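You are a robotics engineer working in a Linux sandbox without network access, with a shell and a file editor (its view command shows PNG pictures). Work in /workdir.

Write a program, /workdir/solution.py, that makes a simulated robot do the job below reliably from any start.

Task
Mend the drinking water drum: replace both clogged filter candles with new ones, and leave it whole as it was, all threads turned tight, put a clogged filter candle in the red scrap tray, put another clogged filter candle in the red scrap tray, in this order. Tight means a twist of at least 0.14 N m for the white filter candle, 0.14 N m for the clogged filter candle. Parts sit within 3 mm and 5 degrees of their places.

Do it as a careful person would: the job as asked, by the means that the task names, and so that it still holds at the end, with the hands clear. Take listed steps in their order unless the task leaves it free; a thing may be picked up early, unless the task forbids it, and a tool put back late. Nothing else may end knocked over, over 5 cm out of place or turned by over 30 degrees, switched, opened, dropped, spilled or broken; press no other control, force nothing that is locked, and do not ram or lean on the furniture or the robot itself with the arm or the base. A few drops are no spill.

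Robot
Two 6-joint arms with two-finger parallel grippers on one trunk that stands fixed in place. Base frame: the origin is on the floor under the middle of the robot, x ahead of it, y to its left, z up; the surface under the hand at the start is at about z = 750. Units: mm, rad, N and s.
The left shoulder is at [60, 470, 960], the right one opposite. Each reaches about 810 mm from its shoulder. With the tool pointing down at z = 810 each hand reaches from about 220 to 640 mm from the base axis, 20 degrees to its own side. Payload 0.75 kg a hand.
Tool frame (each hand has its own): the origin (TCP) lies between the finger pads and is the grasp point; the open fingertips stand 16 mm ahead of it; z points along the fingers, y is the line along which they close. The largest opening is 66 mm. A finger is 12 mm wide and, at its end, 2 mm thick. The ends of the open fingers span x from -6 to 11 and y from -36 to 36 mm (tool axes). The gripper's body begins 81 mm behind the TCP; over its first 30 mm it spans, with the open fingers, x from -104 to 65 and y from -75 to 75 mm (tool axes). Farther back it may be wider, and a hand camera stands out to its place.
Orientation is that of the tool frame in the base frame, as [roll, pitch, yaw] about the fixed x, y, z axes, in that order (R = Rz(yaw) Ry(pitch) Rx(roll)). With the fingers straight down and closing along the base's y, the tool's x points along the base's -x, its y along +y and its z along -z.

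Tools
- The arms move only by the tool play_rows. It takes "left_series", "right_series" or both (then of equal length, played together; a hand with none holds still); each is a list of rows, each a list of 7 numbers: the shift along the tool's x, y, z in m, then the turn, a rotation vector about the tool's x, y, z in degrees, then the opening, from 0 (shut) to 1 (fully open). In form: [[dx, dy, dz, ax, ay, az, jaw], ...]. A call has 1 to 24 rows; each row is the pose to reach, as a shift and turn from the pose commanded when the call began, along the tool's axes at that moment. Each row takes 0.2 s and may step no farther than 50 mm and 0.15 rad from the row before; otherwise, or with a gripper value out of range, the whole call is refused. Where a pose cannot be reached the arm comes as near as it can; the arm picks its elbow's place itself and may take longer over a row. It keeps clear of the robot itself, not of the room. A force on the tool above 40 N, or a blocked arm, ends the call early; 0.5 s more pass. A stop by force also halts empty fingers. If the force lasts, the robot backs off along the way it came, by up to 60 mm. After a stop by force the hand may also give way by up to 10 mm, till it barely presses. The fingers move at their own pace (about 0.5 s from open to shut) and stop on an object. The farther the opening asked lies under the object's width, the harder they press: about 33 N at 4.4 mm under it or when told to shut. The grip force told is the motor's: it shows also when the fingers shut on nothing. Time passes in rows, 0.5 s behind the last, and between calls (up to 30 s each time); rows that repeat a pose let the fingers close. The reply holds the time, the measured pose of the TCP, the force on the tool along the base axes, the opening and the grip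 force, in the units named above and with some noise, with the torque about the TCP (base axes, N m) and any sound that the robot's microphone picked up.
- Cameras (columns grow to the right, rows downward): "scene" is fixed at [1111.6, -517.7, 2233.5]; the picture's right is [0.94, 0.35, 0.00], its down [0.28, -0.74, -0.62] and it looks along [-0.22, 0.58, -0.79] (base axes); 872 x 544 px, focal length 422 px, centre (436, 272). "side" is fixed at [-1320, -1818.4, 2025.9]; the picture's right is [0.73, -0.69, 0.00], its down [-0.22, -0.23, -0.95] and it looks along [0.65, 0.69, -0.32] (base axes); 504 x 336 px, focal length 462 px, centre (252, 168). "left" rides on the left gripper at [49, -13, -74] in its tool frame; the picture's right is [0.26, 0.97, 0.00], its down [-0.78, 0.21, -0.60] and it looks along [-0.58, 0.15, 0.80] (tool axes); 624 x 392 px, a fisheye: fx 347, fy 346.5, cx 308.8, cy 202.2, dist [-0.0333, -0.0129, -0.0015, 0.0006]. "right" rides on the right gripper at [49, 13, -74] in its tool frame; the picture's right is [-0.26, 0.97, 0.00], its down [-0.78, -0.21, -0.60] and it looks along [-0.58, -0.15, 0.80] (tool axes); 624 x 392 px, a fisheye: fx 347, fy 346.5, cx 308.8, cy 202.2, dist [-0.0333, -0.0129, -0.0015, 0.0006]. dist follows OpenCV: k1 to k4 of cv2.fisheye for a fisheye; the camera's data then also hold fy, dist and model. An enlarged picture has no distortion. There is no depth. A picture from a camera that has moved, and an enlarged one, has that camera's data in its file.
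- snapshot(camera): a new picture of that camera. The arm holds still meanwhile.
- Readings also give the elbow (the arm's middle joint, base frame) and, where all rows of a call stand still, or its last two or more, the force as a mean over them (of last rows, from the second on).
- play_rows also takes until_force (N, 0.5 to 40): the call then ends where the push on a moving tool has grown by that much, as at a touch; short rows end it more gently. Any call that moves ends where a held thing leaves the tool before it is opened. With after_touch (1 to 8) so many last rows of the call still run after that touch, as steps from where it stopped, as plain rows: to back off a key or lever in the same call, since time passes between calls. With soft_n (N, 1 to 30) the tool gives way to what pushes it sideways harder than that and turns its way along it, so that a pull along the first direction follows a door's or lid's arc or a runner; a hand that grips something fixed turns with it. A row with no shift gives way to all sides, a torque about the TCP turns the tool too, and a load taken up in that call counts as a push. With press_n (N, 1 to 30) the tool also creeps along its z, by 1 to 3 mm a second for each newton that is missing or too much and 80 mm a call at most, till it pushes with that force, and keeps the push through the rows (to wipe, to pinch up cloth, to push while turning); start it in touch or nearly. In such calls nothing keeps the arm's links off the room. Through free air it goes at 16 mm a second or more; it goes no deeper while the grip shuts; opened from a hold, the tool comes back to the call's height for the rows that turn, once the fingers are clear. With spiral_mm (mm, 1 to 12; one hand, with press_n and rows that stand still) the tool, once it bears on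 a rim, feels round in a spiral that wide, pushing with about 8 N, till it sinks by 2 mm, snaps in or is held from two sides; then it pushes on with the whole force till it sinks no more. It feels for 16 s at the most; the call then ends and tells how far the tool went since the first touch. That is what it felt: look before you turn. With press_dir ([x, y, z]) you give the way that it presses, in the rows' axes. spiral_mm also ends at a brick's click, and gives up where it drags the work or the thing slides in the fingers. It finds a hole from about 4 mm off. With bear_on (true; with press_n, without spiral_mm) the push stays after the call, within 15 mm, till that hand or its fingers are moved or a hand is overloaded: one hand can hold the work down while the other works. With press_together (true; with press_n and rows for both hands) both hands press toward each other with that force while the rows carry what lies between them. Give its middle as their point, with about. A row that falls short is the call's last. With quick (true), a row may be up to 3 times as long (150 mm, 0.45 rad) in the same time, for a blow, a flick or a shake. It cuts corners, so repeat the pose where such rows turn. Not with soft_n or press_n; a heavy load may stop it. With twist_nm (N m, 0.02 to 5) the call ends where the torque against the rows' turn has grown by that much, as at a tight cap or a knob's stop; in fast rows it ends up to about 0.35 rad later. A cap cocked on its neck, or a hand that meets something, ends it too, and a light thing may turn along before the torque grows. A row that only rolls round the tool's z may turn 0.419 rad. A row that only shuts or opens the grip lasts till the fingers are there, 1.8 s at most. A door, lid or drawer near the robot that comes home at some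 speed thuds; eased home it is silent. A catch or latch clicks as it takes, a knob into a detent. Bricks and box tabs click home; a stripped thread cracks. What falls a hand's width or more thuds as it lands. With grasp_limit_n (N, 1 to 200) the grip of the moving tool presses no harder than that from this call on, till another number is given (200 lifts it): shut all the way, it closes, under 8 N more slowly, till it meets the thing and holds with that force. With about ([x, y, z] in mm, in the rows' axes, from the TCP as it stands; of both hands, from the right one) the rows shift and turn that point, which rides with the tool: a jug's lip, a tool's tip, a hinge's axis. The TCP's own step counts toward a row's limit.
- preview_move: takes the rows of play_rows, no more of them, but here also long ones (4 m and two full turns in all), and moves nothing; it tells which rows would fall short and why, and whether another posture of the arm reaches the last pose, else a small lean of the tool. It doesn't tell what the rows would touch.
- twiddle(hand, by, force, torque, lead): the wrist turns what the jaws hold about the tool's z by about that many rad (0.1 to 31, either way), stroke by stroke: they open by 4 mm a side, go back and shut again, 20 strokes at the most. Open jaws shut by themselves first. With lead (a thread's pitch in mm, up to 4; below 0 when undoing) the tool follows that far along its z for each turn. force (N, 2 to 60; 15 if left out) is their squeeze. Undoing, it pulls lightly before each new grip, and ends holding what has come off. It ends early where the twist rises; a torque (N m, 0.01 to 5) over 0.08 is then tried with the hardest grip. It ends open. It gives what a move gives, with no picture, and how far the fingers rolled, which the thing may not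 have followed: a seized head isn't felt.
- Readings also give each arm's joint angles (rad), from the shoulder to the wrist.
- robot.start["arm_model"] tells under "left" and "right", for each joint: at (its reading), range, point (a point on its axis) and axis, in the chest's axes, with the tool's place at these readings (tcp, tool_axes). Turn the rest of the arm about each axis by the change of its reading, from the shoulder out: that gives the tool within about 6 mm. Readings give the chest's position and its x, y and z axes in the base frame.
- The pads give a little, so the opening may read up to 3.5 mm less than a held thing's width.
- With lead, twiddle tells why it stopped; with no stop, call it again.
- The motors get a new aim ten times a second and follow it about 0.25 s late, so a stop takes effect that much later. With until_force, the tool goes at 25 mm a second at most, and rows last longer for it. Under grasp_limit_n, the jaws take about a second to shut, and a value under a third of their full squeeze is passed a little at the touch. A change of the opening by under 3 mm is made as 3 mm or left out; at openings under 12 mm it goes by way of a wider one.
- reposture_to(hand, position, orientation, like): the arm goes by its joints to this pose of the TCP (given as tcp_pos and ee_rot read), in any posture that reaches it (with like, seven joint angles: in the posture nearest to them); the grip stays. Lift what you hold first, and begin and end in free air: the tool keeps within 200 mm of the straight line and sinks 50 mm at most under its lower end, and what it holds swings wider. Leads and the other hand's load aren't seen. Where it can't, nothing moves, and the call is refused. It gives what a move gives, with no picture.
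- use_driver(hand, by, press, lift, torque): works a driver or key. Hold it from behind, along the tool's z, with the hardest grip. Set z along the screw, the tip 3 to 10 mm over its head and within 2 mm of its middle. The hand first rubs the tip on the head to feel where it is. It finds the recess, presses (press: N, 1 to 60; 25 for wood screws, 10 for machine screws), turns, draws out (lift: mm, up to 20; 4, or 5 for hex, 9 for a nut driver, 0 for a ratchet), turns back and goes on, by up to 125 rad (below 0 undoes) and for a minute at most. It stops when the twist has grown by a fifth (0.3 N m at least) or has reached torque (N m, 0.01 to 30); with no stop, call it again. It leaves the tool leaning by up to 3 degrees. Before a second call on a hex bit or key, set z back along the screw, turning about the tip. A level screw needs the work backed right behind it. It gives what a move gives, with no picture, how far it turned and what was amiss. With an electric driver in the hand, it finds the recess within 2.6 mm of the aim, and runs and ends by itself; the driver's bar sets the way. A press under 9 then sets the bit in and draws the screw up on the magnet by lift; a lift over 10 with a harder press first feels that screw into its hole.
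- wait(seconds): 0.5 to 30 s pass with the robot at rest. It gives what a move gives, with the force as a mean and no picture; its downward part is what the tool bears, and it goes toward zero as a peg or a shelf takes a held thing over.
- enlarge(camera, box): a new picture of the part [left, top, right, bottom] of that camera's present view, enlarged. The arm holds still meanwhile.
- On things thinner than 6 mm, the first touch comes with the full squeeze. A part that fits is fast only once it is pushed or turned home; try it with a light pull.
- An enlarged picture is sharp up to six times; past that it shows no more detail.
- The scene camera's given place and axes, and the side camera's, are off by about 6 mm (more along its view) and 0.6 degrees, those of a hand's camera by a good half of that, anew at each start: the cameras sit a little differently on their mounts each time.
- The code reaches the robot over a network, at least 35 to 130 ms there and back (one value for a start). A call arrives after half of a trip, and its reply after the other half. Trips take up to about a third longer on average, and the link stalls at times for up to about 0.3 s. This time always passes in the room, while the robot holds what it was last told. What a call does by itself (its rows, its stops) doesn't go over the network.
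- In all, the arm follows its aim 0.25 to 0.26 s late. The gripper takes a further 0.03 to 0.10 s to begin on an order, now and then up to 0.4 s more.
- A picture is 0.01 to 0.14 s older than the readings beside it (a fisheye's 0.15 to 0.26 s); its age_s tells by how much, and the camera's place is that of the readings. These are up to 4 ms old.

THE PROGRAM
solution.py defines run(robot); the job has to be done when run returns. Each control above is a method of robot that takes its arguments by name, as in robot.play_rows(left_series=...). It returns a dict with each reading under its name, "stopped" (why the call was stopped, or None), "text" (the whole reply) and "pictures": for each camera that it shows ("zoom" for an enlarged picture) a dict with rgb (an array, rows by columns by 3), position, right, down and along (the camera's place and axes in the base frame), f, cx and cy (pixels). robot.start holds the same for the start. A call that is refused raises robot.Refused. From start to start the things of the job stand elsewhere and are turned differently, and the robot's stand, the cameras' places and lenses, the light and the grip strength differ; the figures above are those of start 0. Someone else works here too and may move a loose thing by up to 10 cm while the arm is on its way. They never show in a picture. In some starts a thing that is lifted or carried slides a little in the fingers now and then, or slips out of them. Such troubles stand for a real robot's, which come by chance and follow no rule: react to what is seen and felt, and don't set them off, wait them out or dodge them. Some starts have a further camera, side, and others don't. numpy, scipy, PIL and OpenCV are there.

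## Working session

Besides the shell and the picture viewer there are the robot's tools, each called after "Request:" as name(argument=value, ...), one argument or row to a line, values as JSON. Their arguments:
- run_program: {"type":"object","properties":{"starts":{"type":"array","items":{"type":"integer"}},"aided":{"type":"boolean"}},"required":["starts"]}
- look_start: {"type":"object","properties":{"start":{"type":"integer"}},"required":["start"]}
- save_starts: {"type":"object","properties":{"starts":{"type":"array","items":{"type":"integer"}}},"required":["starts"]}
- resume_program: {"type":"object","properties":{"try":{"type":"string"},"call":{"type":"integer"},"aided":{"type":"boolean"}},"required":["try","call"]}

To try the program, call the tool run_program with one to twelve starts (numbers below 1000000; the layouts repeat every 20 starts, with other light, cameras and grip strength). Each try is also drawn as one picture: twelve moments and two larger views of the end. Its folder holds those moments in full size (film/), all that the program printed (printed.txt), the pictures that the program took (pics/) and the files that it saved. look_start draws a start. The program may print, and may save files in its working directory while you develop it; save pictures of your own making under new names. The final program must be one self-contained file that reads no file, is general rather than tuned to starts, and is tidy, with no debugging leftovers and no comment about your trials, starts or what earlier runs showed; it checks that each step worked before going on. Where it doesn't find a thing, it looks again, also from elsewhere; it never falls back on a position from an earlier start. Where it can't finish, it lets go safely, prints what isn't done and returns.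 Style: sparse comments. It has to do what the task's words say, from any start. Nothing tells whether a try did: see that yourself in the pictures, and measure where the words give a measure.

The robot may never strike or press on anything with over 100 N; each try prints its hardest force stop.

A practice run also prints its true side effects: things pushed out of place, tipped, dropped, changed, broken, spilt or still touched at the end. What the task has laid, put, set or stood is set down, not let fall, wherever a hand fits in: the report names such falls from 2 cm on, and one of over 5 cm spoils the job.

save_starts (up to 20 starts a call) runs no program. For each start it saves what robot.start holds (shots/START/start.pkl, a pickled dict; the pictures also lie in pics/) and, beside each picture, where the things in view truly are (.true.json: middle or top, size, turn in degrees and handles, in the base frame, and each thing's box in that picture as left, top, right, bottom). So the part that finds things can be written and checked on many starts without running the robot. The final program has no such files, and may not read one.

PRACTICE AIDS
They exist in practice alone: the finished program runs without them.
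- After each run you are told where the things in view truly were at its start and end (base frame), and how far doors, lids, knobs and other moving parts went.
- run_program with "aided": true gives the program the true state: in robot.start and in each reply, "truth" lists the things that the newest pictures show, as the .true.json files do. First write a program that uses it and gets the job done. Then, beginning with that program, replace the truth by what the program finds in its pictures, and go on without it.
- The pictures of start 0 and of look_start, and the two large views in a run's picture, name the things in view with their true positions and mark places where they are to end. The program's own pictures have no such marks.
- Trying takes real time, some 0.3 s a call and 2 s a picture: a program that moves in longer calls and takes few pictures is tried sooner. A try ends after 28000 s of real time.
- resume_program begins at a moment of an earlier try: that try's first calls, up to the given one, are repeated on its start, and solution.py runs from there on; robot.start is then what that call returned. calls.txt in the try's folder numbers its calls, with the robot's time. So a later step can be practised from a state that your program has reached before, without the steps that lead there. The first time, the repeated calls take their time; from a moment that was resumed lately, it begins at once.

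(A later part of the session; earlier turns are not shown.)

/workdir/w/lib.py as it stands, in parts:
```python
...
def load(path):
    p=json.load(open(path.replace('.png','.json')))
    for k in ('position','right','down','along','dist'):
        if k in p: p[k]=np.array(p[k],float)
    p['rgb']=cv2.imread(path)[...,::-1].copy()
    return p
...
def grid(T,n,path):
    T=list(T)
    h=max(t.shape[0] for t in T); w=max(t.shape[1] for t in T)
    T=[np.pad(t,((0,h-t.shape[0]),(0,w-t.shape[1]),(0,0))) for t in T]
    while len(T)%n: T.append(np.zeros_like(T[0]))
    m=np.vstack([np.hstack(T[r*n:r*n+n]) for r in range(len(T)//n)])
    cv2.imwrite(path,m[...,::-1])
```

```bash
cd /workdir; cut -c1-260 runs/003_start0/printed.txt | head -120; ls runs/003_start0/pics | grep png
```

```text
go [ 430.  250. 1040.] err [-1.  -1.5  1.9] [-0.09 -0.23  0.21] F [-12.8, 6.9, -6.8] [-0.1, -0.35, 0.05] w 65.9 None [] t 1.9 5.27
t: 1.9
left_tcp_pos: [429.0, 248.5, 1041.9]
left_ee_rot: [-3.14, 0.004, -3.138]
left_force: [-12.8, 6.9, -6.8]
left_ft_torque: [-0.1, -0.35, 0.05]
left_gripper_width: 65.9
left_gripper_force: 0.0
left_joint angles: [0.541, 0.243, 0.0, 1.314, 0.0, 1.583, 0.543]
left_elbow: [170.9, 402.9, 1237.0]
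right_tcp_pos: [278.2, -81.9, 1056.2]
right_ee_rot: [-3.13, -0.007, -3.14]
right_force: [0.5, 0.6, 0.3]
right_ft_torque: [-0.28, 0.03, -0.03]
right_gripper_width: 65.9
right_gripper_force: 0.0
right_joint angles: [1.059, 0.314, 0.0, 1.161, 0.0, 1.681, 1.056]
right_elbow: [133.0, -340.1, 1226.9]
left joints allow a turn about the tool's z of: [3.491, -2.443]
chest position: [0.2, -0.0, 959.9]
chest axes: [[1.0, 0.0, 0.0], [0.0, 1.0, 0.0], [0.0, 0.0, 1.0]]
['stopped', 'text', 't', 'left_tcp_pos', 'left_ee_rot', 'left_force', 'left_ft_torque', 'left_gripper_width', 'left_gripper_force', 'left_joint angles', 'left_elbow', 'right_tcp_pos', 'right_ee_rot', 'right_force', 'right_ft_torque', 'right_gripper_width', 'ri
go [430. 250. 990.] err [ 0.1 -1.9  5.3] [-0.21 -0.4   0.09] F [2.4, -0.8, 5.9] [0.3, 0.26, 0.01] w 65.9 None [] t 3.3 2.11
go [431. 250. 990.] err [-0.9 -1.8  4. ] [-0.09 -0.23  0.09] F [-4.7, 2.0, 2.3] [0.22, 0.18, 0.04] w 65.9 None [] t 4.2 1.35
go [432. 250. 990.] err [-1.7 -1.4  3.9] [-0.09 -0.23  0.09] F [-6.4, 3.0, -0.2] [0.07, -0.02, 0.01] w 65.9 None [] t 5.0 1.55
go [433. 250. 990.] err [-1.8 -0.2  3. ] [-0.09 -0.11  0.09] F [-10.5, 4.5, -2.7] [0.04, -0.06, -0.02] w 65.9 None [] t 5.8 1.95
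go [434. 250. 990.] err [-1.9 -0.3  2.6] [-0.09 -0.11  0.09] F [-12.3, 7.6, -4.3] [-0.07, -0.29, 0.02] w 65.9 None [] t 6.6 1.17
go [436. 250. 990.] err [-2.1  0.3  2.2] [-0.09 -0.23  0.09] F [-12.9, 6.4, -5.0] [-0.13, -0.36, 0.01] w 65.9 None [] t 7.5 1.44
go [438. 250. 990.] err [-1.3 -0.5  2.3] [-0.09 -0.23  0.09] F [-12.2, 6.1, -4.9] [-0.1, -0.38, 0.04] w 65.9 None [] t 8.3 1.31
go [436. 250. 990.] err [ 0.8 -0.6  2.3] [-0.09 -0.23  0.09] F [-0.6, 1.0, 1.6] [0.08, -0.05, 0.02] w 65.9 None [] t 9.1 1.27
go [434. 250. 990.] err [ 1.9 -0.2  1.1] [0.02 0.   0.09] F [5.9, -2.7, 3.9] [0.08, -0.03, -0.06] w 65.9 None [] t 9.9 1.32
go [432. 250. 990.] err [ 1.7  0.2 -1.3] [ 0.21  0.4  -0.02] F [9.0, -3.7, 3.5] [0.24, 0.22, -0.01] w 65.9 None [] t 10.7 1.08
go [430. 250. 990.] err [ 1.5  0.8 -4.1] [0.38 0.8  0.03] F [11.6, -7.0, 2.8] [0.27, 0.28, -0.04] w 65.9 None [] t 11.5 2.34
go [428. 250. 990.] err [ 2.6  0.1 -5.9] [0.38 0.97 0.09] F [13.1, -7.0, 3.0] [0.28, 0.29, -0.01] w 65.9 None [] t 12.4 1.83
go [426. 250. 990.] err [ 2.6  0.5 -8.7] [0.26 1.32 0.09] F [14.3, -9.1, 2.0] [0.28, 0.27, -0.03] w 65.9 None [] t 13.2 1.33
go [430. 251. 990.] err [-1.  -0.8 -8.1] [0.32 1.2  0.09] F [-2.6, 1.7, -5.9] [0.03, -0.18, 0.02] w 65.9 None [] t 14.0 1.42
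go [430. 252. 990.] err [-0.6 -1.3 -7.6] [0.2  1.2  0.09] F [0.7, -0.9, -3.8] [0.07, -0.08, 0.05] w 65.9 None [] t 14.8 1.03
go [430. 253. 990.] err [ 0.5 -0.7 -7.5] [0.2  1.09 0.09] F [10.5, -6.9, 0.4] [0.11, 0.02, 0.03] w 65.9 None [] t 15.6 0.9
go [430. 254. 990.] err [ 0.5 -0.9 -8. ] [0.2  1.2  0.09] F [13.7, -9.3, 2.4] [0.28, 0.29, 0.01] w 65.9 None [] t 16.6 1.11
go [430. 256. 990.] err [ 1.3 -0.8 -8.4] [0.32 1.26 0.09] F [14.5, -7.5, 2.4] [0.25, 0.21, 0.01] w 65.9 None [] t 17.4 1.59
go [430. 258. 990.] err [ 0.8 -0.9 -8.8] [0.32 1.26 0.09] F [15.1, -8.9, 2.6] [0.27, 0.26, 0.02] w 65.9 None [] t 18.2 0.91
go [430. 256. 990.] err [ 0.8  1.2 -8.7] [0.32 1.26 0.09] F [7.7, -4.7, -0.5] [0.23, 0.21, -0.03] w 65.9 None [] t 19.0 1.13
go [430. 254. 990.] err [ 0.5  1.8 -8.2] [0.21 1.2  0.02] F [-1.9, 2.0, -6.2] [-0.01, -0.18, -0.06] w 65.9 None [] t 19.8 1.02
go [430. 252. 990.] err [-0.3  2.2 -7.7] [0.21 1.09 0.02] F [-3.4, 2.4, -5.1] [0.07, -0.06, -0.04] w 65.9 None [] t 20.6 1.12
go [430. 250. 990.] err [-0.1  2.1 -6.1] [ 0.02  0.92 -0.03] F [-4.8, 2.8, -5.1] [-0.06, -0.23, -0.03] w 65.9 None [] t 21.5 1.06
go [430. 248. 990.] err [-0.7  1.9 -5.3] [-0.09  0.8  -0.03] F [-6.0, 4.7, -5.8] [-0.04, -0.18, -0.06] w 65.9 None [] t 22.3 1.12
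go [430. 246. 990.] err [-0.1  0.7 -2.6] [-0.32  0.4   0.04] F [-7.6, 5.7, -5.4] [-0.16, -0.32, -0.03] w 65.9 None [] t 23.1 1.73
go [430. 250. 991.] err [ 0.6 -2.  -3.4] [-0.32  0.4   0.15] F [-0.8, 0.3, -3.1] [-0.13, -0.37, 0.05] w 65.9 None [] t 23.9 1.14
go [430. 250. 992.] err [ 0.7 -1.  -4.2] [-0.21  0.52  0.15] F [1.8, -1.6, -2.0] [-0.16, -0.34, 0.03] w 65.9 None [] t 24.7 1.14
go [430. 250. 994.] err [-0.5 -0.4 -6.5] [0.03 0.8  0.09] F [-5.3, 2.9, -6.5] [-0.11, -0.37, 0.04] w 65.9 None [] t 25.6 1.13
go [430. 250. 996.] err [-0.7 -0.1 -7.2] [0.03 0.92 0.09] F [-4.5, 2.4, -6.8] [-0.15, -0.31, -0.02] w 65.9 None [] t 26.4 1.12
go [430. 250. 998.] err [-0.9 -0.1 -8.5] [0.09 0.97 0.09] F [-4.5, 1.8, -7.0] [-0.15, -0.38, 0.0] w 65.9 None [] t 27.2 1.19
go [ 430.  250. 1000.] err [-0.6  0.  -8.4] [0.09 0.97 0.09] F [-3.4, 2.3, -7.3] [-0.09, -0.37, 0.02] w 65.9 None [] t 28.0 1.34
go [ 430.  250. 1004.] err [-0.2 -0.2 -8.6] [0.09 0.97 0.09] F [-4.0, 2.1, -6.9] [-0.15, -0.31, 0.03] w 65.9 None [] t 28.8 1.87
go [ 430.  250. 1000.] err [ 0.2 -0.5 -4.4] [0.03 0.92 0.09] F [8.0, -4.9, 2.9] [0.27, 0.26, -0.02] w 65.9 None [] t 29.6 1.08
go [430. 250. 998.] err [ 0.8 -0.7 -3.3] [-0.09  0.69  0.09] F [9.9, -4.8, 3.8] [0.24, 0.3, 0.01] w 65.9 None [] t 30.4 1.13
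go [430. 250. 996.] err [ 0.5 -0.7 -3.2] [-0.09  0.69  0.09] F [9.0, -6.0, 3.8] [0.23, 0.31, 0.02] w 65.9 None [] t 31.2 1.32
go [430. 250. 994.] err [ 1.  -0.9 -1.9] [-0.21  0.46  0.09] F [9.1, -5.2, 3.7] [0.26, 0.32, -0.03] w 65.9 None [] t 32.1 1.37
go [430. 250. 992.] err [ 1.2 -1.  -0.6] [-0.32  0.4   0.09] F [7.7, -4.1, 4.7] [0.23, 0.29, -0.02] w 65.9 None [] t 32.9 1.12
go [430. 250. 990.] err [ 0.4 -0.5 -1.4] [-0.21  0.57  0.09] F [7.6, -3.6, 3.1] [0.24, 0.28, -0.02] w 65.9 None [] t 33.7 1.32
go [430. 250. 988.] err [ 0.8 -0.8  0.1] [-0.32  0.4   0.09] F [8.0, -4.7, 3.7] [0.22, 0.33, -0.02] w 65.9 None [] t 34.5 2.24
go [430. 250. 986.] err [ 0.8 -0.8  0.3] [-0.38  0.29  0.09] F [7.6, -3.9, 3.5] [0.23, 0.3, -0.03] w 65.9 None [] t 35.4 1.44
go [430. 250. 954.] err [ 0.3 -0.5  5.7] [-0.78 -0.4   0.09] F [-0.1, -0.1, 4.5] [0.24, 0.3, 0.01] w 65.9 None [] t 36.6 2.33
go [430. 250. 954.] err [ 0.5 -0.4  5.3] [-0.61 -0.52  0.09] F [0.8, -0.4, 6.3] [0.43, -0.08, 0.0] w 31.0 None [] t 38.5 5.17
t: 38.5
left_tcp_pos: [430.5, 249.6, 959.3]
left_ee_rot: [-3.131, 0.009, -3.14]
left_force: [0.8, -0.4, 6.3]
left_mean force: [-0.19, -0.42, 6.36]
left_ft_torque: [0.43, -0.08, 0.0]
left_gripper_width: 31.0
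left_gripper_force: 32.8
left_joint angles: [0.534, 0.272, 0.0, 1.548, 0.007, 1.309, 0.534]
left_elbow: [179.1, 400.1, 1233.1]
right_tcp_pos: [278.3, -81.5, 1056.2]
right_ee_rot: [-3.133, -0.007, -3.14]
right_force: [0.2, 0.1, -0.6]
right_mean force: [0.05, 0.17, 0.19]
right_ft_torque: [0.0, 0.0, 0.0]
right_gripper_width: 65.9
right_gripper_force: 0.0
right_joint angles: [1.059, 0.312, 0.0, 1.161, 0.002, 1.679, 1.056]
right_elbow: [133.0, -340.1, 1226.9]
left joints allow a turn about the tool's z of: [3.491, -2.443]
chest position: [0.1, -0.1, 959.9]
chest axes: [[1.0, 0.0, 0.0001], [0.0, 1.0, 0.0001], [-0.0001, -0.0001, 1.0]]
go [ 430.  250. 1000.] err [ -1.6  -0.6 -11.7] [0.32 1.49 0.09] F [-1.5, 2.1, -8.2] [-0.27, -0.28, -0.03] w 31.0 None [] t 39.8 2.7
[{'name': 'drum lid', 'centre': [427.0, 250.0, 960.0], 'size': [226.0, 226.0, 43.0], 'yaw': -90.0, 'tilt': 2, 'foot_top_z': [933.0, 987.0]}, {'name': 'white filter candle', 'centre': [335.0, -195.0, 826.0], 'size': [52.0, 52.0, 127.0], 'yaw': -90.0, 'tilt': 0,
go [ 430.    5. 1000.] err [-0.7 49.8  0.9] [-0.09  0.06  0.03] F [-7.5, 7.5, -3.9] [-0.33, -0.16, -0.03] w 31.0 None [] t 42.2 4.69
[{'name': 'drum lid', 'centre': [429.0, 56.0, 972.0], 'size': [226.0, 226.0, 43.0], 'yaw': -91.0, 'tilt': 1, 'foot_top_z': [948.0, 996.0]}, {'name': 'white filter candle', 'centre': [335.0, -195.0, 826.0], 'size': [52.0, 52.0, 127.0], 'yaw': -90.0, 'tilt': 0, 
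go [430.   5. 820.] err [-0.6 45.8 66.9] [-1.12 -0.63  0.03] F [-9.1, 9.2, 0.0] [-0.59, -0.29, 0.0] w 18.4 stopped in row 6 (left hand): the held thing left the tool; the commanded pose is now the measured one [] t 44.3 4.91
go [430.   5. 790.] err [-0.9 42.8 98.9] [-1.47 -0.8  -0.16] F [6.9, -6.6, 3.7] [-0.08, 0.04, -0.01] w 17.3 stopped in row 1 (left hand): the force on the tool changed by as much as was asked; the commanded pose now lies on the row's line, as far along as the 
t: 45.5
left_tcp_pos: [429.1, 47.8, 888.9]
left_ee_rot: [-3.116, 0.014, 3.139]
left_force: [6.9, -6.6, 3.7]
left_ft_torque: [-0.08, 0.04, -0.01]
left_gripper_width: 17.3
left_gripper_force: 33.2
left_joint angles: [0.85, 0.805, 0.0, 0.89, 0.007, 1.419, 0.846]
left_elbow: [230.0, 277.3, 1124.8]
right_tcp_pos: [278.3, -81.5, 1056.2]
right_ee_rot: [-3.133, -0.007, -3.14]
right_force: [-0.1, 0.4, 0.5]
right_ft_torque: [-0.04, 0.0, 0.0]
right_gripper_width: 65.9
right_gripper_force: 0.0
right_joint angles: [1.059, 0.312, 0.0, 1.161, 0.002, 1.679, 1.056]
right_elbow: [133.0, -340.1, 1226.9]
left joints allow a turn about the tool's z of: [3.84, -2.094]
chest position: [0.1, -0.0, 959.9]
chest axes: [[1.0, 0.0, 0.0001], [0.0, 1.0, 0.0], [-0.0001, 0.0, 1.0]]
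stopped in row 1 (left hand): the force on the tool changed by as much as was asked; the commanded pose now lies on the row's line, as far along as the tool got
go [429.1  47.8 888.9] err [-1.2 -2.3 -0.6] [-0.46  0.   -0.12] F [14.5, -18.6, 5.5] [0.4, 0.18, 0.01] w 65.2 None [] t 47.4 3.55
go [ 430.    5. 1000.] err [ -0.4  21.3 -44. ] [-1.07 -0.57 -0.21] F [-4.0, 5.7, 0.6] [-0.35, -0.16, -0.06] w 65.5 None [] t 48.7 3.44
go [ 370.  250. 1040.] err [ -0.6  20.2 -58.1] [-0.38  0.52 -0.09] F [11.5, -8.4, 2.1] [0.27, 0.21, 0.05] w 65.5 None [] t 51.6 5.69
go [ 430.  250. 1040.] err [ -3.1  21.1 -47.6] [-1.18 -0.69 -0.1 ] F [-12.5, 6.2, -4.4] [-0.06, -0.41, -0.01] w 65.5 None [] t 52.9 2.65
go [430. 205. 970.] err [  0.2  20.5 -43.3] [-1.35 -0.91 -0.22] F [1.5, -0.2, 4.7] [0.19, 0.3, -0.04] w 65.5 None [] t 54.5 2.89
go [ 490.  250. 1040.] err [ -5.   22.4 -48. ] [-1.18 -0.57 -0.15] F [-15.1, 6.1, -5.3] [-0.07, -0.39, 0.01] w 65.5 None [] t 56.2 4.84
[{'name': 'drum lid', 'centre': [427.0, 65.0, 855.0], 'size': [226.0, 226.0, 43.0], 'yaw': -102.0, 'tilt': 51, 'foot_top_z': [743.0, 967.0]}, {'name': 'white filter candle', 'centre': [335.0, -195.0, 826.0], 'size': [52.0, 52.0, 127.0], 'yaw': -90.0, 'tilt': 0
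000_left.png
000_right.png
000_scene.png
000_side.png
002_left.png
004_left.png
051_left.png
053_left.png
056_left.png
058_scene.png
065_left.png
068_left.png
070_left.png
072_left.png
```

View /workdir/runs/003_start0/film.png

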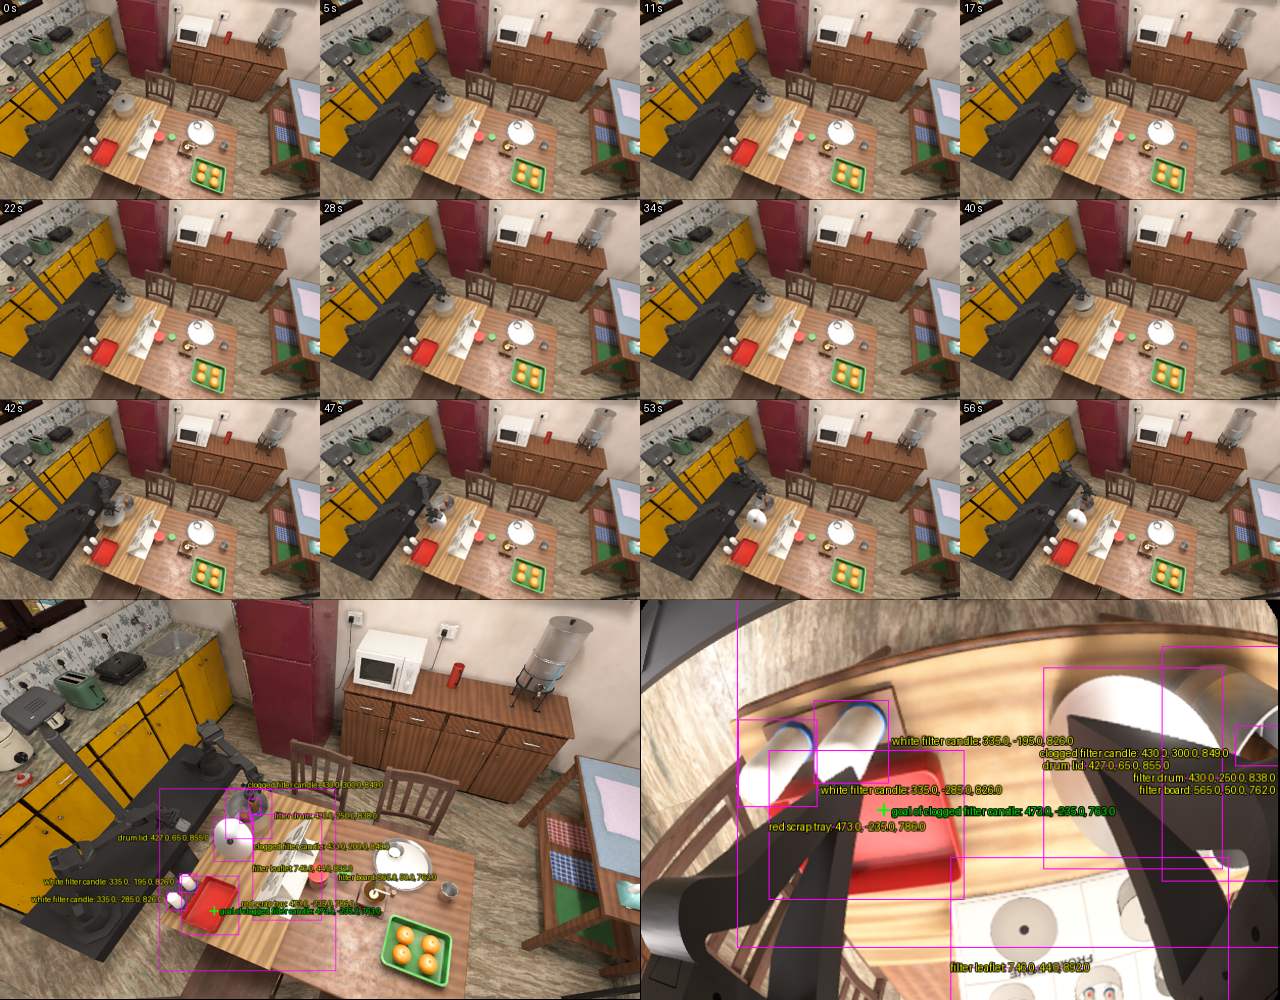

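```bash
cd /workdir/w; cat > g.py <<'E'
import sys
from lib import *
d=glob.glob(f'../runs/{sys.argv[1]}*')[0]
fs=[f for a in sys.argv[3:] for f in sorted(glob.glob(f'{d}/pics/{a}*.png'))]
T=[]
for f in fs:
    im=cv2.imread(f)[...,::-1].copy(); cv2.putText(im,f.split('/')[-1][:-4],(5,18),0,0.6,(0,255,0),2); T.append(im)
grid(T,int(sys.argv[2]),'o.png')
E
python3 g.py 003 2 004 051 065 068 070 072
```

```text
(no output)
```

View /workdir/w/o.png

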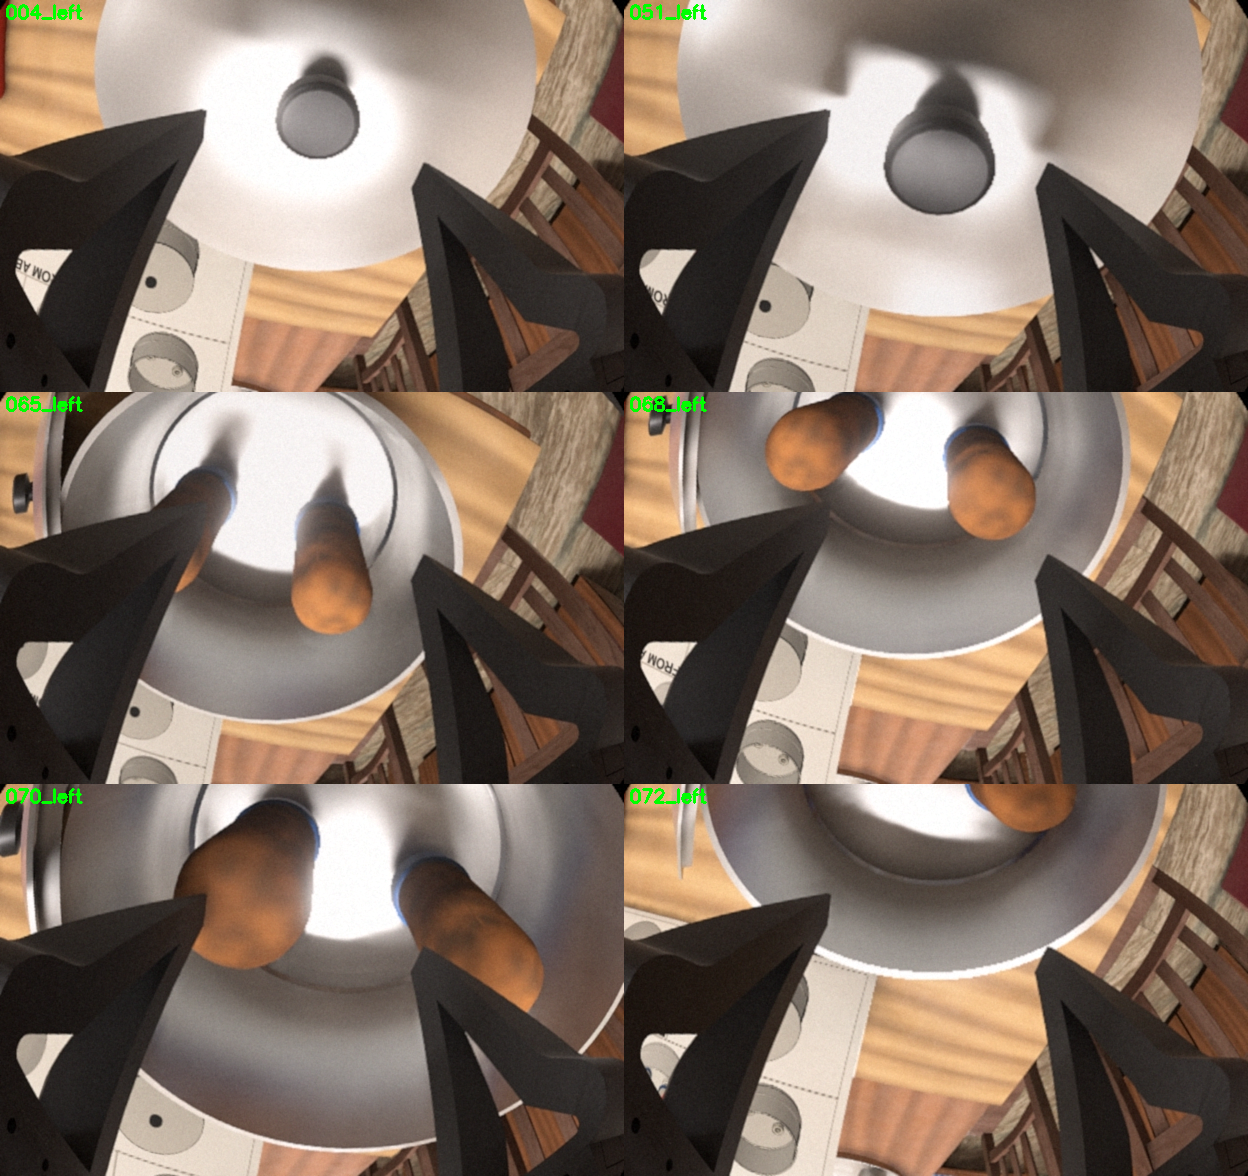

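```bash
cd /workdir; mkdir -p src; cat > src/kin.py <<'E'
import cv2
import numpy as np
from scipy.spatial.transform import Rotation

X, Y, Z = np.eye(3)
norm = np.linalg.norm
rad = np.radians


def unit(v):
    return np.asarray(v, float) / (norm(v) + 1e-12)


def rot(v):
    return cv2.Rodrigues(np.asarray(v, float))[0]


def rotvec(R):
    return Rotation.from_matrix(R[:3, :3]).as_rotvec()


def pose(p=(0, 0, 0), R=np.eye(3)):
    T = np.eye(4)
    T[:3, :3], T[:3, 3] = R, p
    return T


def inv(T):
    return pose(-T[:3, :3].T @ T[:3, 3], T[:3, :3].T)


def apply(T, points):
    return np.asarray(points, float) @ T[:3, :3].T + T[:3, 3]


def gap(A, B):
    """Shift and turn that take pose A to pose B, in base axes."""
    return np.r_[B[:3, 3] - A[:3, 3], rotvec(B[:3, :3] @ A[:3, :3].T)]


def nudged(T, d):
    return pose(T[:3, 3] + d[:3], rot(d[3:]) @ T[:3, :3])


def heading(angle):
    return np.array([np.cos(angle), np.sin(angle), 0.0])


def tool_axes(azimuth, lean=0.0, roll=0.0):
    """Fingers down, leant out toward the azimuth; the camera is on the near side at roll 0."""
    return rot(azimuth * Z) @ rot((np.pi - lean) * Y) @ rot(roll * Z)


class Chain:
    def __init__(self, start, side):
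        model = start['arm_model'][side]
        chest = pose(start['chest position'], np.array(start['chest axes']).T)
        self.live = [i for i, a in enumerate(model['axis']) if norm(a) > 0.5]
        self.q0 = np.array(model['at'])[self.live]
        self.limits = np.array(model['range'])[self.live]
        self.axes = [unit(chest[:3, :3] @ model['axis'][i]) for i in self.live]
        self.points = apply(chest, model['point'])[self.live]
        axes = Rotation.from_matrix(np.array(model['tool_axes']).T).as_matrix()
        self.home = chest @ pose(model['tcp'], axes)
        self.shoulder = self.points[1]

    def forward(self, q):
        """The tool's pose and its Jacobian."""
        R, p, axes, points = np.eye(3), np.zeros(3), [], []
        for axis, point, turn in zip(self.axes, self.points, q - self.q0):
            axes.append(R @ axis)
            points.append(R @ point + p)
            R = R @ rot(axis * turn)
            p = points[-1] - R @ point
        T = pose(p, R) @ self.home
        return T, np.hstack([np.cross(axes, T[:3, 3] - np.array(points)), axes]).T

    def fk(self, q):
        return self.forward(q)[0]

    def ik(self, T, seed):
        """Joint angles for a pose, on the seed's branch; None where there are none."""
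        q, weight = np.array(seed, float), np.r_[1, 1, 1, 200, 200, 200]
        for _ in range(60):
            here, J = self.forward(q)
            e, J = gap(here, T) * weight, J * weight[:, None]
            if norm(e) < 0.02:
                return q
            step = np.linalg.solve(J.T @ J + np.eye(6) * (1 + 0.02 * e @ e), J.T @ e)
            q = np.clip(q + step * min(1, 0.5 / abs(step).max()), *self.limits.T)
        return None
E
cat > src/e2.py <<'E'

import pickle, time
np.set_printoptions(precision=2,suppress=True,linewidth=200)
LOG=[]
class Arm:
    def __init__(s,robot,name):
        s.r=robot; s.n=name; s.c=Chain(robot.start,name); s.read(robot.start); s.cmd=s.T.copy(); s.jaw=1
    def read(s,r):
        s.last=r
        s.T=pose(r[s.n+'_tcp_pos'],Rotation.from_euler('xyz',r[s.n+'_ee_rot']).as_matrix())
        s.q=np.array(r[s.n+'_joint angles'])[s.c.live]
    def log(s,tag,r):
        LOG.append(dict(tag=tag,side=s.n,cmd=s.cmd.copy(),r=r))
        d=gap(s.cmd,s.T)
        print(tag,s.n,s.cmd[:3,3],'err',d[:3],np.degrees(d[3:]),'q',s.q,'F',r[s.n+'_force'],'w',r[s.n+'_gripper_width'],r['stopped'],'t',r['t'])
    def jump(s,T,seed=None):
        q=s.c.ik(T,s.q if seed is None else seed)
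        if q is None: print('no ik',T[:3,3]); return False
        try:
            r=s.r.reposture_to(hand=s.n,position=list(T[:3,3]),orientation=list(Rotation.from_matrix(T[:3,:3]).as_euler('xyz')),like=list(np.insert(q,2,0)))
        except s.r.Refused as e:
            print('refused',T[:3,3],q,e); return False
        s.read(r); s.cmd=T.copy(); s.log('jump',r); return True
    def rows(s,T,step=30,hold=1):
        D=inv(s.cmd)@T; d=D[:3,3]; w=rotvec(D)
        n=int(max(1,np.ceil(norm(d)/step),np.ceil(norm(w)/0.14)))
        return [[*(d*k/n/1000),*np.degrees(w*k/n),s.jaw] for k in list(range(1,n+1))+[n]*hold]
    def go(s,T,jaw=None,step=30,hold=1,**kw):
        if jaw is not None: s.jaw=jaw
        r=s.r.play_rows(**{s.n+'_series':s.rows(T,step,hold)},**kw); s.read(r)
        s.cmd=T.copy(); s.log('go',r)
        if r['stopped']: s.cmd=s.T.copy()
        return r
    def snap(s,cam=None):
        r=s.r.snapshot(camera=cam or s.n); s.read(r); LOG.append(dict(tag='snap',side=s.n,cmd=s.cmd.copy(),r=r)); return r
    def az(s,p): return np.arctan2(p[1]-s.c.shoulder[1],p[0]-s.c.shoulder[0])
def zoom(robot,P,h,cam='scene'):
    p=robot.start['pictures'][cam]
    d=np.asarray(P,float)-p['position']; z=d@p['along']; c=np.array([p['cx']+p['f']*(d@p['right'])/z, p['cy']+p['f']*(d@p['down'])/z])
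    h=h*p['f']/z; H,W=p['rgb'].shape[:2]
    r=robot.enlarge(camera=cam,box=[int(max(0,c[0]-h*1.6)),int(max(0,c[1]-h)),int(min(W,c[0]+h*1.6)),int(min(c[1]+h,H))])
    LOG.append(dict(tag='zoom',r=r)); return r
def thing(r,name): return [np.array(o['centre']) for o in r['truth'] if o['name']==name]
def run(robot):
    try: main(robot)
    finally: pickle.dump((robot.start,LOG),open('log.pkl','wb'))
E
cat > src/m2.py <<'E'
def main(robot):
    L=Arm(robot,'left'); R=Arm(robot,'right')
    lid=thing(robot.start,'drum lid')[0]
    for d,lean,roll,daz in [((-90,0,130),0,0,0),((-60,60,150),0,0.5,0),((-60,-60,150),0,-0.5,0),((0,80,150),0,1.2,0),((0,-60,130),10,-1.8,0),((60,0,130),20,2.9,0),((60,0,130),20,-2.9,0),((-30,30,220),-15,0,0),((-90,0,130),0,0,0),((-40,-40,120),20,0,0.9),((-40,40,120),20,0,-0.9),((-90,0,130),0,0,0)]:
        p=lid+d
        if L.jump(pose(p,tool_axes(L.az(p)+daz,rad(lean),roll)),seed=[L.c.q0[0],0.2,1.3,0,1.5,-roll]): L.snap()
    p=np.array([300,500,1100]); L.jump(pose(p,tool_axes(L.az(p))))
    tray=thing(robot.start,'red scrap tray')[0]
    for d,lean,roll,daz in [((-130,0,230),0,0,0),((-100,-60,260),0,0.5,0),((-160,60,230),0,-0.5,0),((-100,-100,230),0,-1.2,0),((-60,0,230),40,2.9,0),((-60,0,230),40,-2.9,0),((-130,-50,200),60,2.9,0),((-130,-50,200),60,2.6,0.6),((-130,0,230),0,0,0)]:
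        p=tray+d
        if R.jump(pose(p,tool_axes(R.az(p)+daz,rad(lean),roll)),seed=[R.c.q0[0],0.2,1.3,0,1.5-rad(lean)*1.5,roll]): R.snap()
E
cat src/kin.py src/e2.py src/m2.py > solution.py
cd w; cat > t2.py <<'E'
import sys; sys.path.insert(0,'../src')
from kin import *
import pickle
np.set_printoptions(precision=2,suppress=True,linewidth=200)
s=pickle.load(open('../shots/0/start.pkl','rb'))
c=Chain(s,'left')
for q,p in [([0.878, 0.147, 1.393, 0.0, 1.613, 0.878],[315.3, 162.0, 1057.6]),([0.541, 0.243, 1.314, 0.0, 1.583, 0.543],[429.0, 248.5, 1041.9]),([0.85, 0.805, 0.89, 0.007, 1.419, 0.846],[429.1, 47.8, 888.9])]:
    T=c.fk(np.array(q)); print(T[:3,3]-p, Rotation.from_matrix(T[:3,:3]).as_euler('xyz'))
for side in('left','right'):
    c=Chain(s,side)
    for roll in (0,0.5):
        p=np.array([400,c.shoulder[1],1000]); print(side,roll,c.ik(pose(p,tool_axes(0,0.3,roll)),c.q0))
E
python3 t2.py
```

```text
[ 0.72 -0.01 -0.23] [ 3.13 -0.01 -3.14]
[ 0.06  0.07 -0.83] [-3.14  0.   -3.14]
[ 0.24  0.21 -0.91] [-3.12  0.01  3.14]
left 0 [ 0.   -0.23  2.05  0.    1.02 -0.  ]
left 0.5 [ 0.   -0.23  2.05 -0.    1.02 -0.5 ]
right 0 [-0.   -0.23  2.05  0.    1.02 -0.  ]
right 0.5 [-0.   -0.23  2.05  0.    1.02  0.5 ]
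```

Request:
run_program(
  starts=[8,2],
  aided=true,
)

```text
start 8: the program crashed; ended at 1 s after 2 calls; force stops 0; side effects: none; picture: runs/004_start8/film.png
truly, at the start (base frame, mm): drum lid middle [480.0, 350.0, 930.0], turned -90.0 degrees; white filter candle middle [385.0, -95.0, 826.0], turned -90.0 degrees; white filter candle middle [385.0, -185.0, 826.0], turned -90.0 degrees; scrap top [523.0, -135.0, 763.0], turned -90.0 degrees; filter drum middle [480.0, 350.0, 838.0], turned -90.0 degrees; red scrap tray middle [523.0, -135.0, 786.0], turned -90.0 degrees
truly, at the end (base frame, mm): drum lid middle [480.0, 350.0, 930.0], turned -90.0 degrees; white filter candle middle [385.0, -95.0, 826.0], turned -90.0 degrees; white filter candle middle [385.0, -185.0, 826.0], turned -90.0 degrees; scrap top [523.0, -135.0, 763.0], turned -90.0 degrees; filter drum middle [480.0, 350.0, 838.0], turned -90.0 degrees; red scrap tray middle [523.0, -135.0, 786.0], turned -90.0 degrees; filter board middle [615.0, 150.0, 762.0], turned -90.0 degrees
jump left [ 390.  350. 1060.] err [-0.7 -1.5  1.3] [0.06 0.1  0.21] q [ 0.35 -0.03  1.6   0.    1.57  0.01] F [1.6, -1.8, 7.2] w 65.9 None t 1.3
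Traceback (most recent call last):
  File "solution.py", line 136, in run
    try: main(robot)
         ~~~~^^^^^^^
  File "solution.py", line 143, in main
    if L.jump(pose(p,tool_axes(L.az(p)+daz,rad(lean),roll)),seed=[L.c.q0[0],0.2,1.3,0,1.5,-roll]): L.snap()
                                                                                                   ~~~~~~^^
  File "solution.py", line 126, in snap
    r=s.r.snapshot(camera=cam or s.n); s.read(r); LOG.append(dict(tag='snap',side=s.n,cmd=s.cmd.copy(),r=r)); return r
                                       ~~~~~~^^^
  File "solution.py", line 101, in read
    s.T=pose(r[s.n+'_tcp_pos'],Rotation.from_euler('xyz',r[s.n+'_ee_rot']).as_matrix())
             ~^^^^^^^^^^^^^^^^
KeyError: 'left_tcp_pos'

start 2: the program crashed; ended at 1 s after 2 calls; force stops 0; side effects: none; picture: runs/004_start2/film.png
truly, at the start (base frame, mm): drum lid middle [530.0, 250.0, 930.0], turned -90.0 degrees; white filter candle middle [435.0, -195.0, 826.0], turned -90.0 degrees; white filter candle middle [435.0, -285.0, 826.0], turned -90.0 degrees; scrap top [573.0, -235.0, 763.0], turned -90.0 degrees; filter drum middle [530.0, 250.0, 838.0], turned -90.0 degrees; red scrap tray middle [573.0, -235.0, 786.0], turned -90.0 degrees
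truly, at the end (base frame, mm): drum lid middle [530.0, 250.0, 930.0], turned -90.0 degrees; white filter candle middle [435.0, -195.0, 826.0], turned -90.0 degrees; white filter candle middle [435.0, -285.0, 826.0], turned -90.0 degrees; scrap top [573.0, -235.0, 763.0], turned -90.0 degrees; filter drum middle [530.0, 250.0, 838.0], turned -90.0 degrees; filter board middle [665.0, 50.0, 762.0], turned -90.0 degrees; red scrap tray middle [573.0, -235.0, 786.0], turned -90.0 degrees
jump left [ 440.  250. 1060.] err [-2.4 -1.1 -6.1] [0.58 0.59 0.19] q [ 0.53  0.28  1.21 -0.    1.66  0.01] F [-15.7, 10.1, -9.2] w 65.9 None t 1.3
Traceback (most recent call last):
  File "solution.py", line 136, in run
    try: main(robot)
         ~~~~^^^^^^^
  File "solution.py", line 143, in main
    if L.jump(pose(p,tool_axes(L.az(p)+daz,rad(lean),roll)),seed=[L.c.q0[0],0.2,1.3,0,1.5,-roll]): L.snap()
                                                                                                   ~~~~~~^^
  File "solution.py", line 126, in snap
    r=s.r.snapshot(camera=cam or s.n); s.read(r); LOG.append(dict(tag='snap',side=s.n,cmd=s.cmd.copy(),r=r)); return r
                                       ~~~~~~^^^
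  File "solution.py", line 101, in read
    s.T=pose(r[s.n+'_tcp_pos'],Rotation.from_euler('xyz',r[s.n+'_ee_rot']).as_matrix())
             ~^^^^^^^^^^^^^^^^
KeyError: 'left_tcp_pos'
```

```bash
cd /workdir; sed -i 's/r=s.r.snapshot(camera=cam or s.n); s.read(r); LOG.append(dict(tag=.snap.,side=s.n,cmd=s.cmd.copy(),r=r)); return r/r=s.r.snapshot(camera=cam or s.n); LOG.append(dict(tag="snap",side=s.n,cmd=s.cmd.copy(),r=r,q=s.q,T=s.T)); return r/' src/e2.py; cat src/kin.py src/e2.py src/m2.py > solution.py
```

```text
(no output)
```

Request:
run_program(
  starts=[8,2],
  aided=true,
)

```text
start 8: the program ran to its end; ended at 52 s after 39 calls; force stops 0; side effects: none; picture: runs/005_start8/film.png
truly, at the start (base frame, mm): drum lid middle [480.0, 350.0, 930.0], turned -90.0 degrees; white filter candle middle [385.0, -95.0, 826.0], turned -90.0 degrees; white filter candle middle [385.0, -185.0, 826.0], turned -90.0 degrees; scrap top [523.0, -135.0, 763.0], turned -90.0 degrees; filter drum middle [480.0, 350.0, 838.0], turned -90.0 degrees; red scrap tray middle [523.0, -135.0, 786.0], turned -90.0 degrees
truly, at the end (base frame, mm): drum lid middle [480.0, 350.0, 930.0], turned -90.0 degrees; white filter candle middle [385.0, -95.0, 826.0], turned -90.0 degrees; white filter candle middle [385.0, -185.0, 826.0], turned -90.0 degrees; scrap top [523.0, -135.0, 763.0], turned -90.0 degrees; red scrap tray middle [523.0, -135.0, 786.0], turned -90.0 degrees; filter drum middle [480.0, 350.0, 838.0], turned -90.0 degrees; filter board middle [615.0, 150.0, 762.0], turned -90.0 degrees
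23  1.23 -0.    1.71 -1.19] F [-17.9, 1.2, -10.4] w 65.9 None t 6.2
jump left [ 480.  290. 1060.] err [ 0.   0.6 -2. ] [ 0.37  0.6  -0.12] q [0.4  0.23 1.29 0.   1.46 1.8 ] F [2.7, 0.0, 5.5] w 65.9 None t 9.3
jump left [ 540.  350. 1060.] err [-0.3 -1.5 -3.1] [0.17 0.38 0.11] q [ 0.25  0.24  1.31 -0.    1.25 -2.9 ] F [3.3, -1.0, 5.9] w 65.9 None t 13.6
jump left [ 540.  350. 1060.] err [-0.3 -0.3 -4.5] [ 0.23  0.56 -0.38] q [0.25 0.24 1.31 0.   1.25 2.89] F [-7.6, 0.9, -1.4] w 65.9 None t 18.6
no ik [ 450.  380. 1150.]
jump left [ 390.  350. 1060.] err [  4.   -0.7 -11.4] [0.52 1.52 0.21] q [0.35 0.01 1.6  0.   1.56 0.  ] F [15.6, -5.2, 5.5] w 65.9 None t 21.6
jump left [ 440.  310. 1050.] err [-3.8  2.6 -6.4] [ 0.36  1.57 -0.11] q [ 0.54  0.05  1.6  -0.3   1.35  1.08] F [-12.0, 7.4, -5.3] w 65.9 None t 23.3
jump left [ 440.  390. 1050.] err [  2.   -0.6 -13.2] [0.23 2.21 0.1 ] q [ 0.06  0.01  1.68  0.31  1.33 -1.1 ] F [17.0, -1.4, 4.7] w 65.9 None t 25.7
jump left [ 390.  350. 1060.] err [  0.4   0.1 -13.9] [0.66 2.08 0.04] q [ 0.35  0.    1.62  0.    1.56 -0.  ] F [-2.8, 1.0, -9.5] w 65.9 None t 27.4
jump left [ 300.  500. 1100.] err [ 5.  -1.5 -5.2] [ 0.08  1.05 -0.49] q [-0.12 -0.35  1.81 -0.    1.7   0.  ] F [12.1, 1.4, 7.0] w 65.9 None t 28.8
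jump right [ 393. -135. 1016.] err [  0.7   2.3 -20.8] [-1.85  1.96 -0.07] q [0.79 0.45 1.15 0.   1.59 0.  ] F [15.2, 16.1, 3.7] w 65.9 None t 30.3
jump right [ 423. -195. 1046.] err [  2.2   3.1 -20.1] [-1.3   1.83  0.48] q [0.65 0.38 1.16 0.   1.64 0.49] F [14.8, 11.6, 3.0] w 65.9 None t 31.5
jump right [ 363.  -75. 1016.] err [-0.3 -2.7 -6.2] [-0.73  0.5  -0.36] q [ 0.92  0.52  1.    0.    1.65 -0.5 ] F [-11.5, -15.6, -5.9] w 65.9 None t 33.1
jump right [ 423. -235. 1016.] err [  1.    2.  -17.7] [-1.36  2.1  -0.31] q [ 0.58  0.3   1.38  0.    1.51 -1.19] F [15.6, 9.6, 3.4] w 65.9 None t 34.5
jump right [ 463. -135. 1016.] err [  1.3  -0.1 -22.1] [-1.67  1.85  0.11] q [0.69 0.2  1.68 0.01 0.61 2.89] F [11.6, 9.4, -1.0] w 65.9 None t 38.3
jump right [ 463. -135. 1016.] err [  0.    0.4 -21.6] [-1.5   2.05 -0.1 ] q [ 0.69  0.19  1.68  0.    0.61 -2.9 ] F [10.0, 9.6, 0.1] w 65.9 None t 43.4
jump right [ 393. -185.  986.] err [ -0.9   0.9 -13.9] [-1.42  1.6   0.31] q [ 0.71 -0.09  2.33 -0.04 -0.11  2.93] F [9.6, 8.9, -2.9] w 65.9 None t 48.5
no ik [ 393. -185.  986.]
jump right [ 393. -135. 1016.] err [-0.1 -2.7 -5.7] [-0.63  0.67 -0.46] q [0.78 0.41 1.17 0.   1.58 0.  ] F [-12.3, -13.0, -6.5] w 65.9 None t 51.5

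start 2: the program ran to its end; ended at 51 s after 39 calls; force stops 0; side effects: none; picture: runs/005_start2/film.png
truly, at the start (base frame, mm): drum lid middle [530.0, 250.0, 930.0], turned -90.0 degrees; white filter candle middle [435.0, -195.0, 826.0], turned -90.0 degrees; white filter candle middle [435.0, -285.0, 826.0], turned -90.0 degrees; scrap top [573.0, -235.0, 763.0], turned -90.0 degrees; filter drum middle [530.0, 250.0, 838.0], turned -90.0 degrees; red scrap tray middle [573.0, -235.0, 786.0], turned -90.0 degrees
truly, at the end (base frame, mm): drum lid middle [530.0, 250.0, 930.0], turned -90.0 degrees; white filter candle middle [435.0, -195.0, 826.0], turned -90.0 degrees; white filter candle middle [435.0, -285.0, 826.0], turned -90.0 degrees; scrap top [573.0, -235.0, 763.0], turned -90.0 degrees; red scrap tray middle [573.0, -235.0, 786.0], turned -90.0 degrees; filter board middle [665.0, 50.0, 762.0], turned -90.0 degrees
 1.89 -1.2 ] F [20.3, -6.1, 8.8] w 65.9 None t 6.2
jump left [ 530.  190. 1060.] err [ 0.   1.7 -7.9] [ 0.62  1.09 -0.08] q [0.53 0.65 0.64 0.   1.71 1.8 ] F [-23.9, 15.8, -12.8] w 65.9 None t 9.2
jump left [ 590.  250. 1060.] err [  2.9  -2.2 -27. ] [0.91 2.51 0.24] q [ 0.39  0.62  0.77  0.    1.45 -2.9 ] F [28.6, -12.4, 9.9] w 65.9 None t 13.4
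jump left [ 590.  250. 1060.] err [  2.8  -2.  -24.2] [ 0.91  2.3  -0.28] q [0.39 0.62 0.77 0.   1.45 2.9 ] F [23.3, -10.4, 8.6] w 65.9 None t 18.5
no ik [ 500.  280. 1150.]
jump left [ 440.  250. 1060.] err [  4.2  -1.2 -16.5] [0.98 1.88 0.48] q [0.52 0.32 1.19 0.   1.67 0.  ] F [11.8, -5.6, 1.8] w 65.9 None t 21.5
jump left [ 490.  210. 1050.] err [-2.5  2.7 -7.8] [ 0.73  1.55 -0.06] q [ 0.66  0.38  1.15 -0.29  1.46  1.02] F [-14.3, 11.9, -5.9] w 65.9 None t 23.0
jump left [ 490.  290. 1050.] err [  2.8  -1.  -18. ] [0.83 2.52 0.03] q [ 0.27  0.28  1.33  0.3   1.4  -1.05] F [18.7, -6.1, 5.3] w 65.9 None t 25.4
jump left [ 440.  250. 1060.] err [-0.6  2.  -6.4] [ 0.24  1.05 -0.32] q [ 0.52  0.29  1.21  0.01  1.67 -0.01] F [-16.0, 9.6, -10.5] w 65.9 None t 26.9
jump left [ 300.  500. 1100.] err [ 5.2 -1.1 -3.8] [-0.02  0.92 -0.45] q [-0.12 -0.35  1.81 -0.    1.7   0.  ] F [10.8, 0.4, 5.5] w 65.9 None t 28.5
jump right [ 443. -235. 1016.] err [-0.9  1.1 -2.4] [-0.23  0.2  -0.05] q [ 0.55  0.32  1.29 -0.    1.53  0.  ] F [2.1, 0.6, 5.4] w 65.9 None t 30.0
jump right [ 473. -295. 1046.] err [-1.6  0.1 -6.1] [-0.53  0.86  0.66] q [ 0.4   0.32  1.21 -0.    1.64  0.49] F [-14.5, -5.8, -7.1] w 65.9 None t 31.2
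jump right [ 413. -175. 1016.] err [ 0.3 -1.  -2.4] [-0.19  0.3  -0.27] q [ 0.69  0.36  1.23  0.    1.55 -0.5 ] F [0.8, 0.4, 5.0] w 65.9 None t 32.8
jump right [ 473. -335. 1016.] err [  1.3   1.7 -16.9] [-0.85  2.26 -0.16] q [ 0.32  0.3   1.37 -0.    1.51 -1.19] F [15.0, 4.9, 2.0] w 65.9 None t 34.1
jump right [ 513. -235. 1016.] err [  1.2  -0.6 -19.5] [-1.24  2.17  0.17] q [0.47 0.15 1.73 0.01 0.6  2.89] F [13.2, 5.8, 1.1] w 65.9 None t 37.9
jump right [ 513. -235. 1016.] err [  0.5  -0.1 -19.6] [-0.81  2.19 -0.53] q [ 0.48  0.15  1.74 -0.    0.6  -2.89] F [5.7, 1.9, -5.0] w 65.9 None t 43.0
jump right [ 443. -285.  986.] err [ -0.4   0.6 -12.4] [-1.04  1.81  0.13] q [ 0.45 -0.13  2.37 -0.   -0.11  2.9 ] F [10.6, 4.9, -2.3] w 65.9 None t 48.1
no ik [ 443. -285.  986.]
jump right [ 443. -235. 1016.] err [-0.9 -2.  -6.2] [-0.37  0.65 -0.34] q [0.55 0.32 1.31 0.   1.53 0.  ] F [-12.3, -8.6, -6.3] w 65.9 None t 51.1
```

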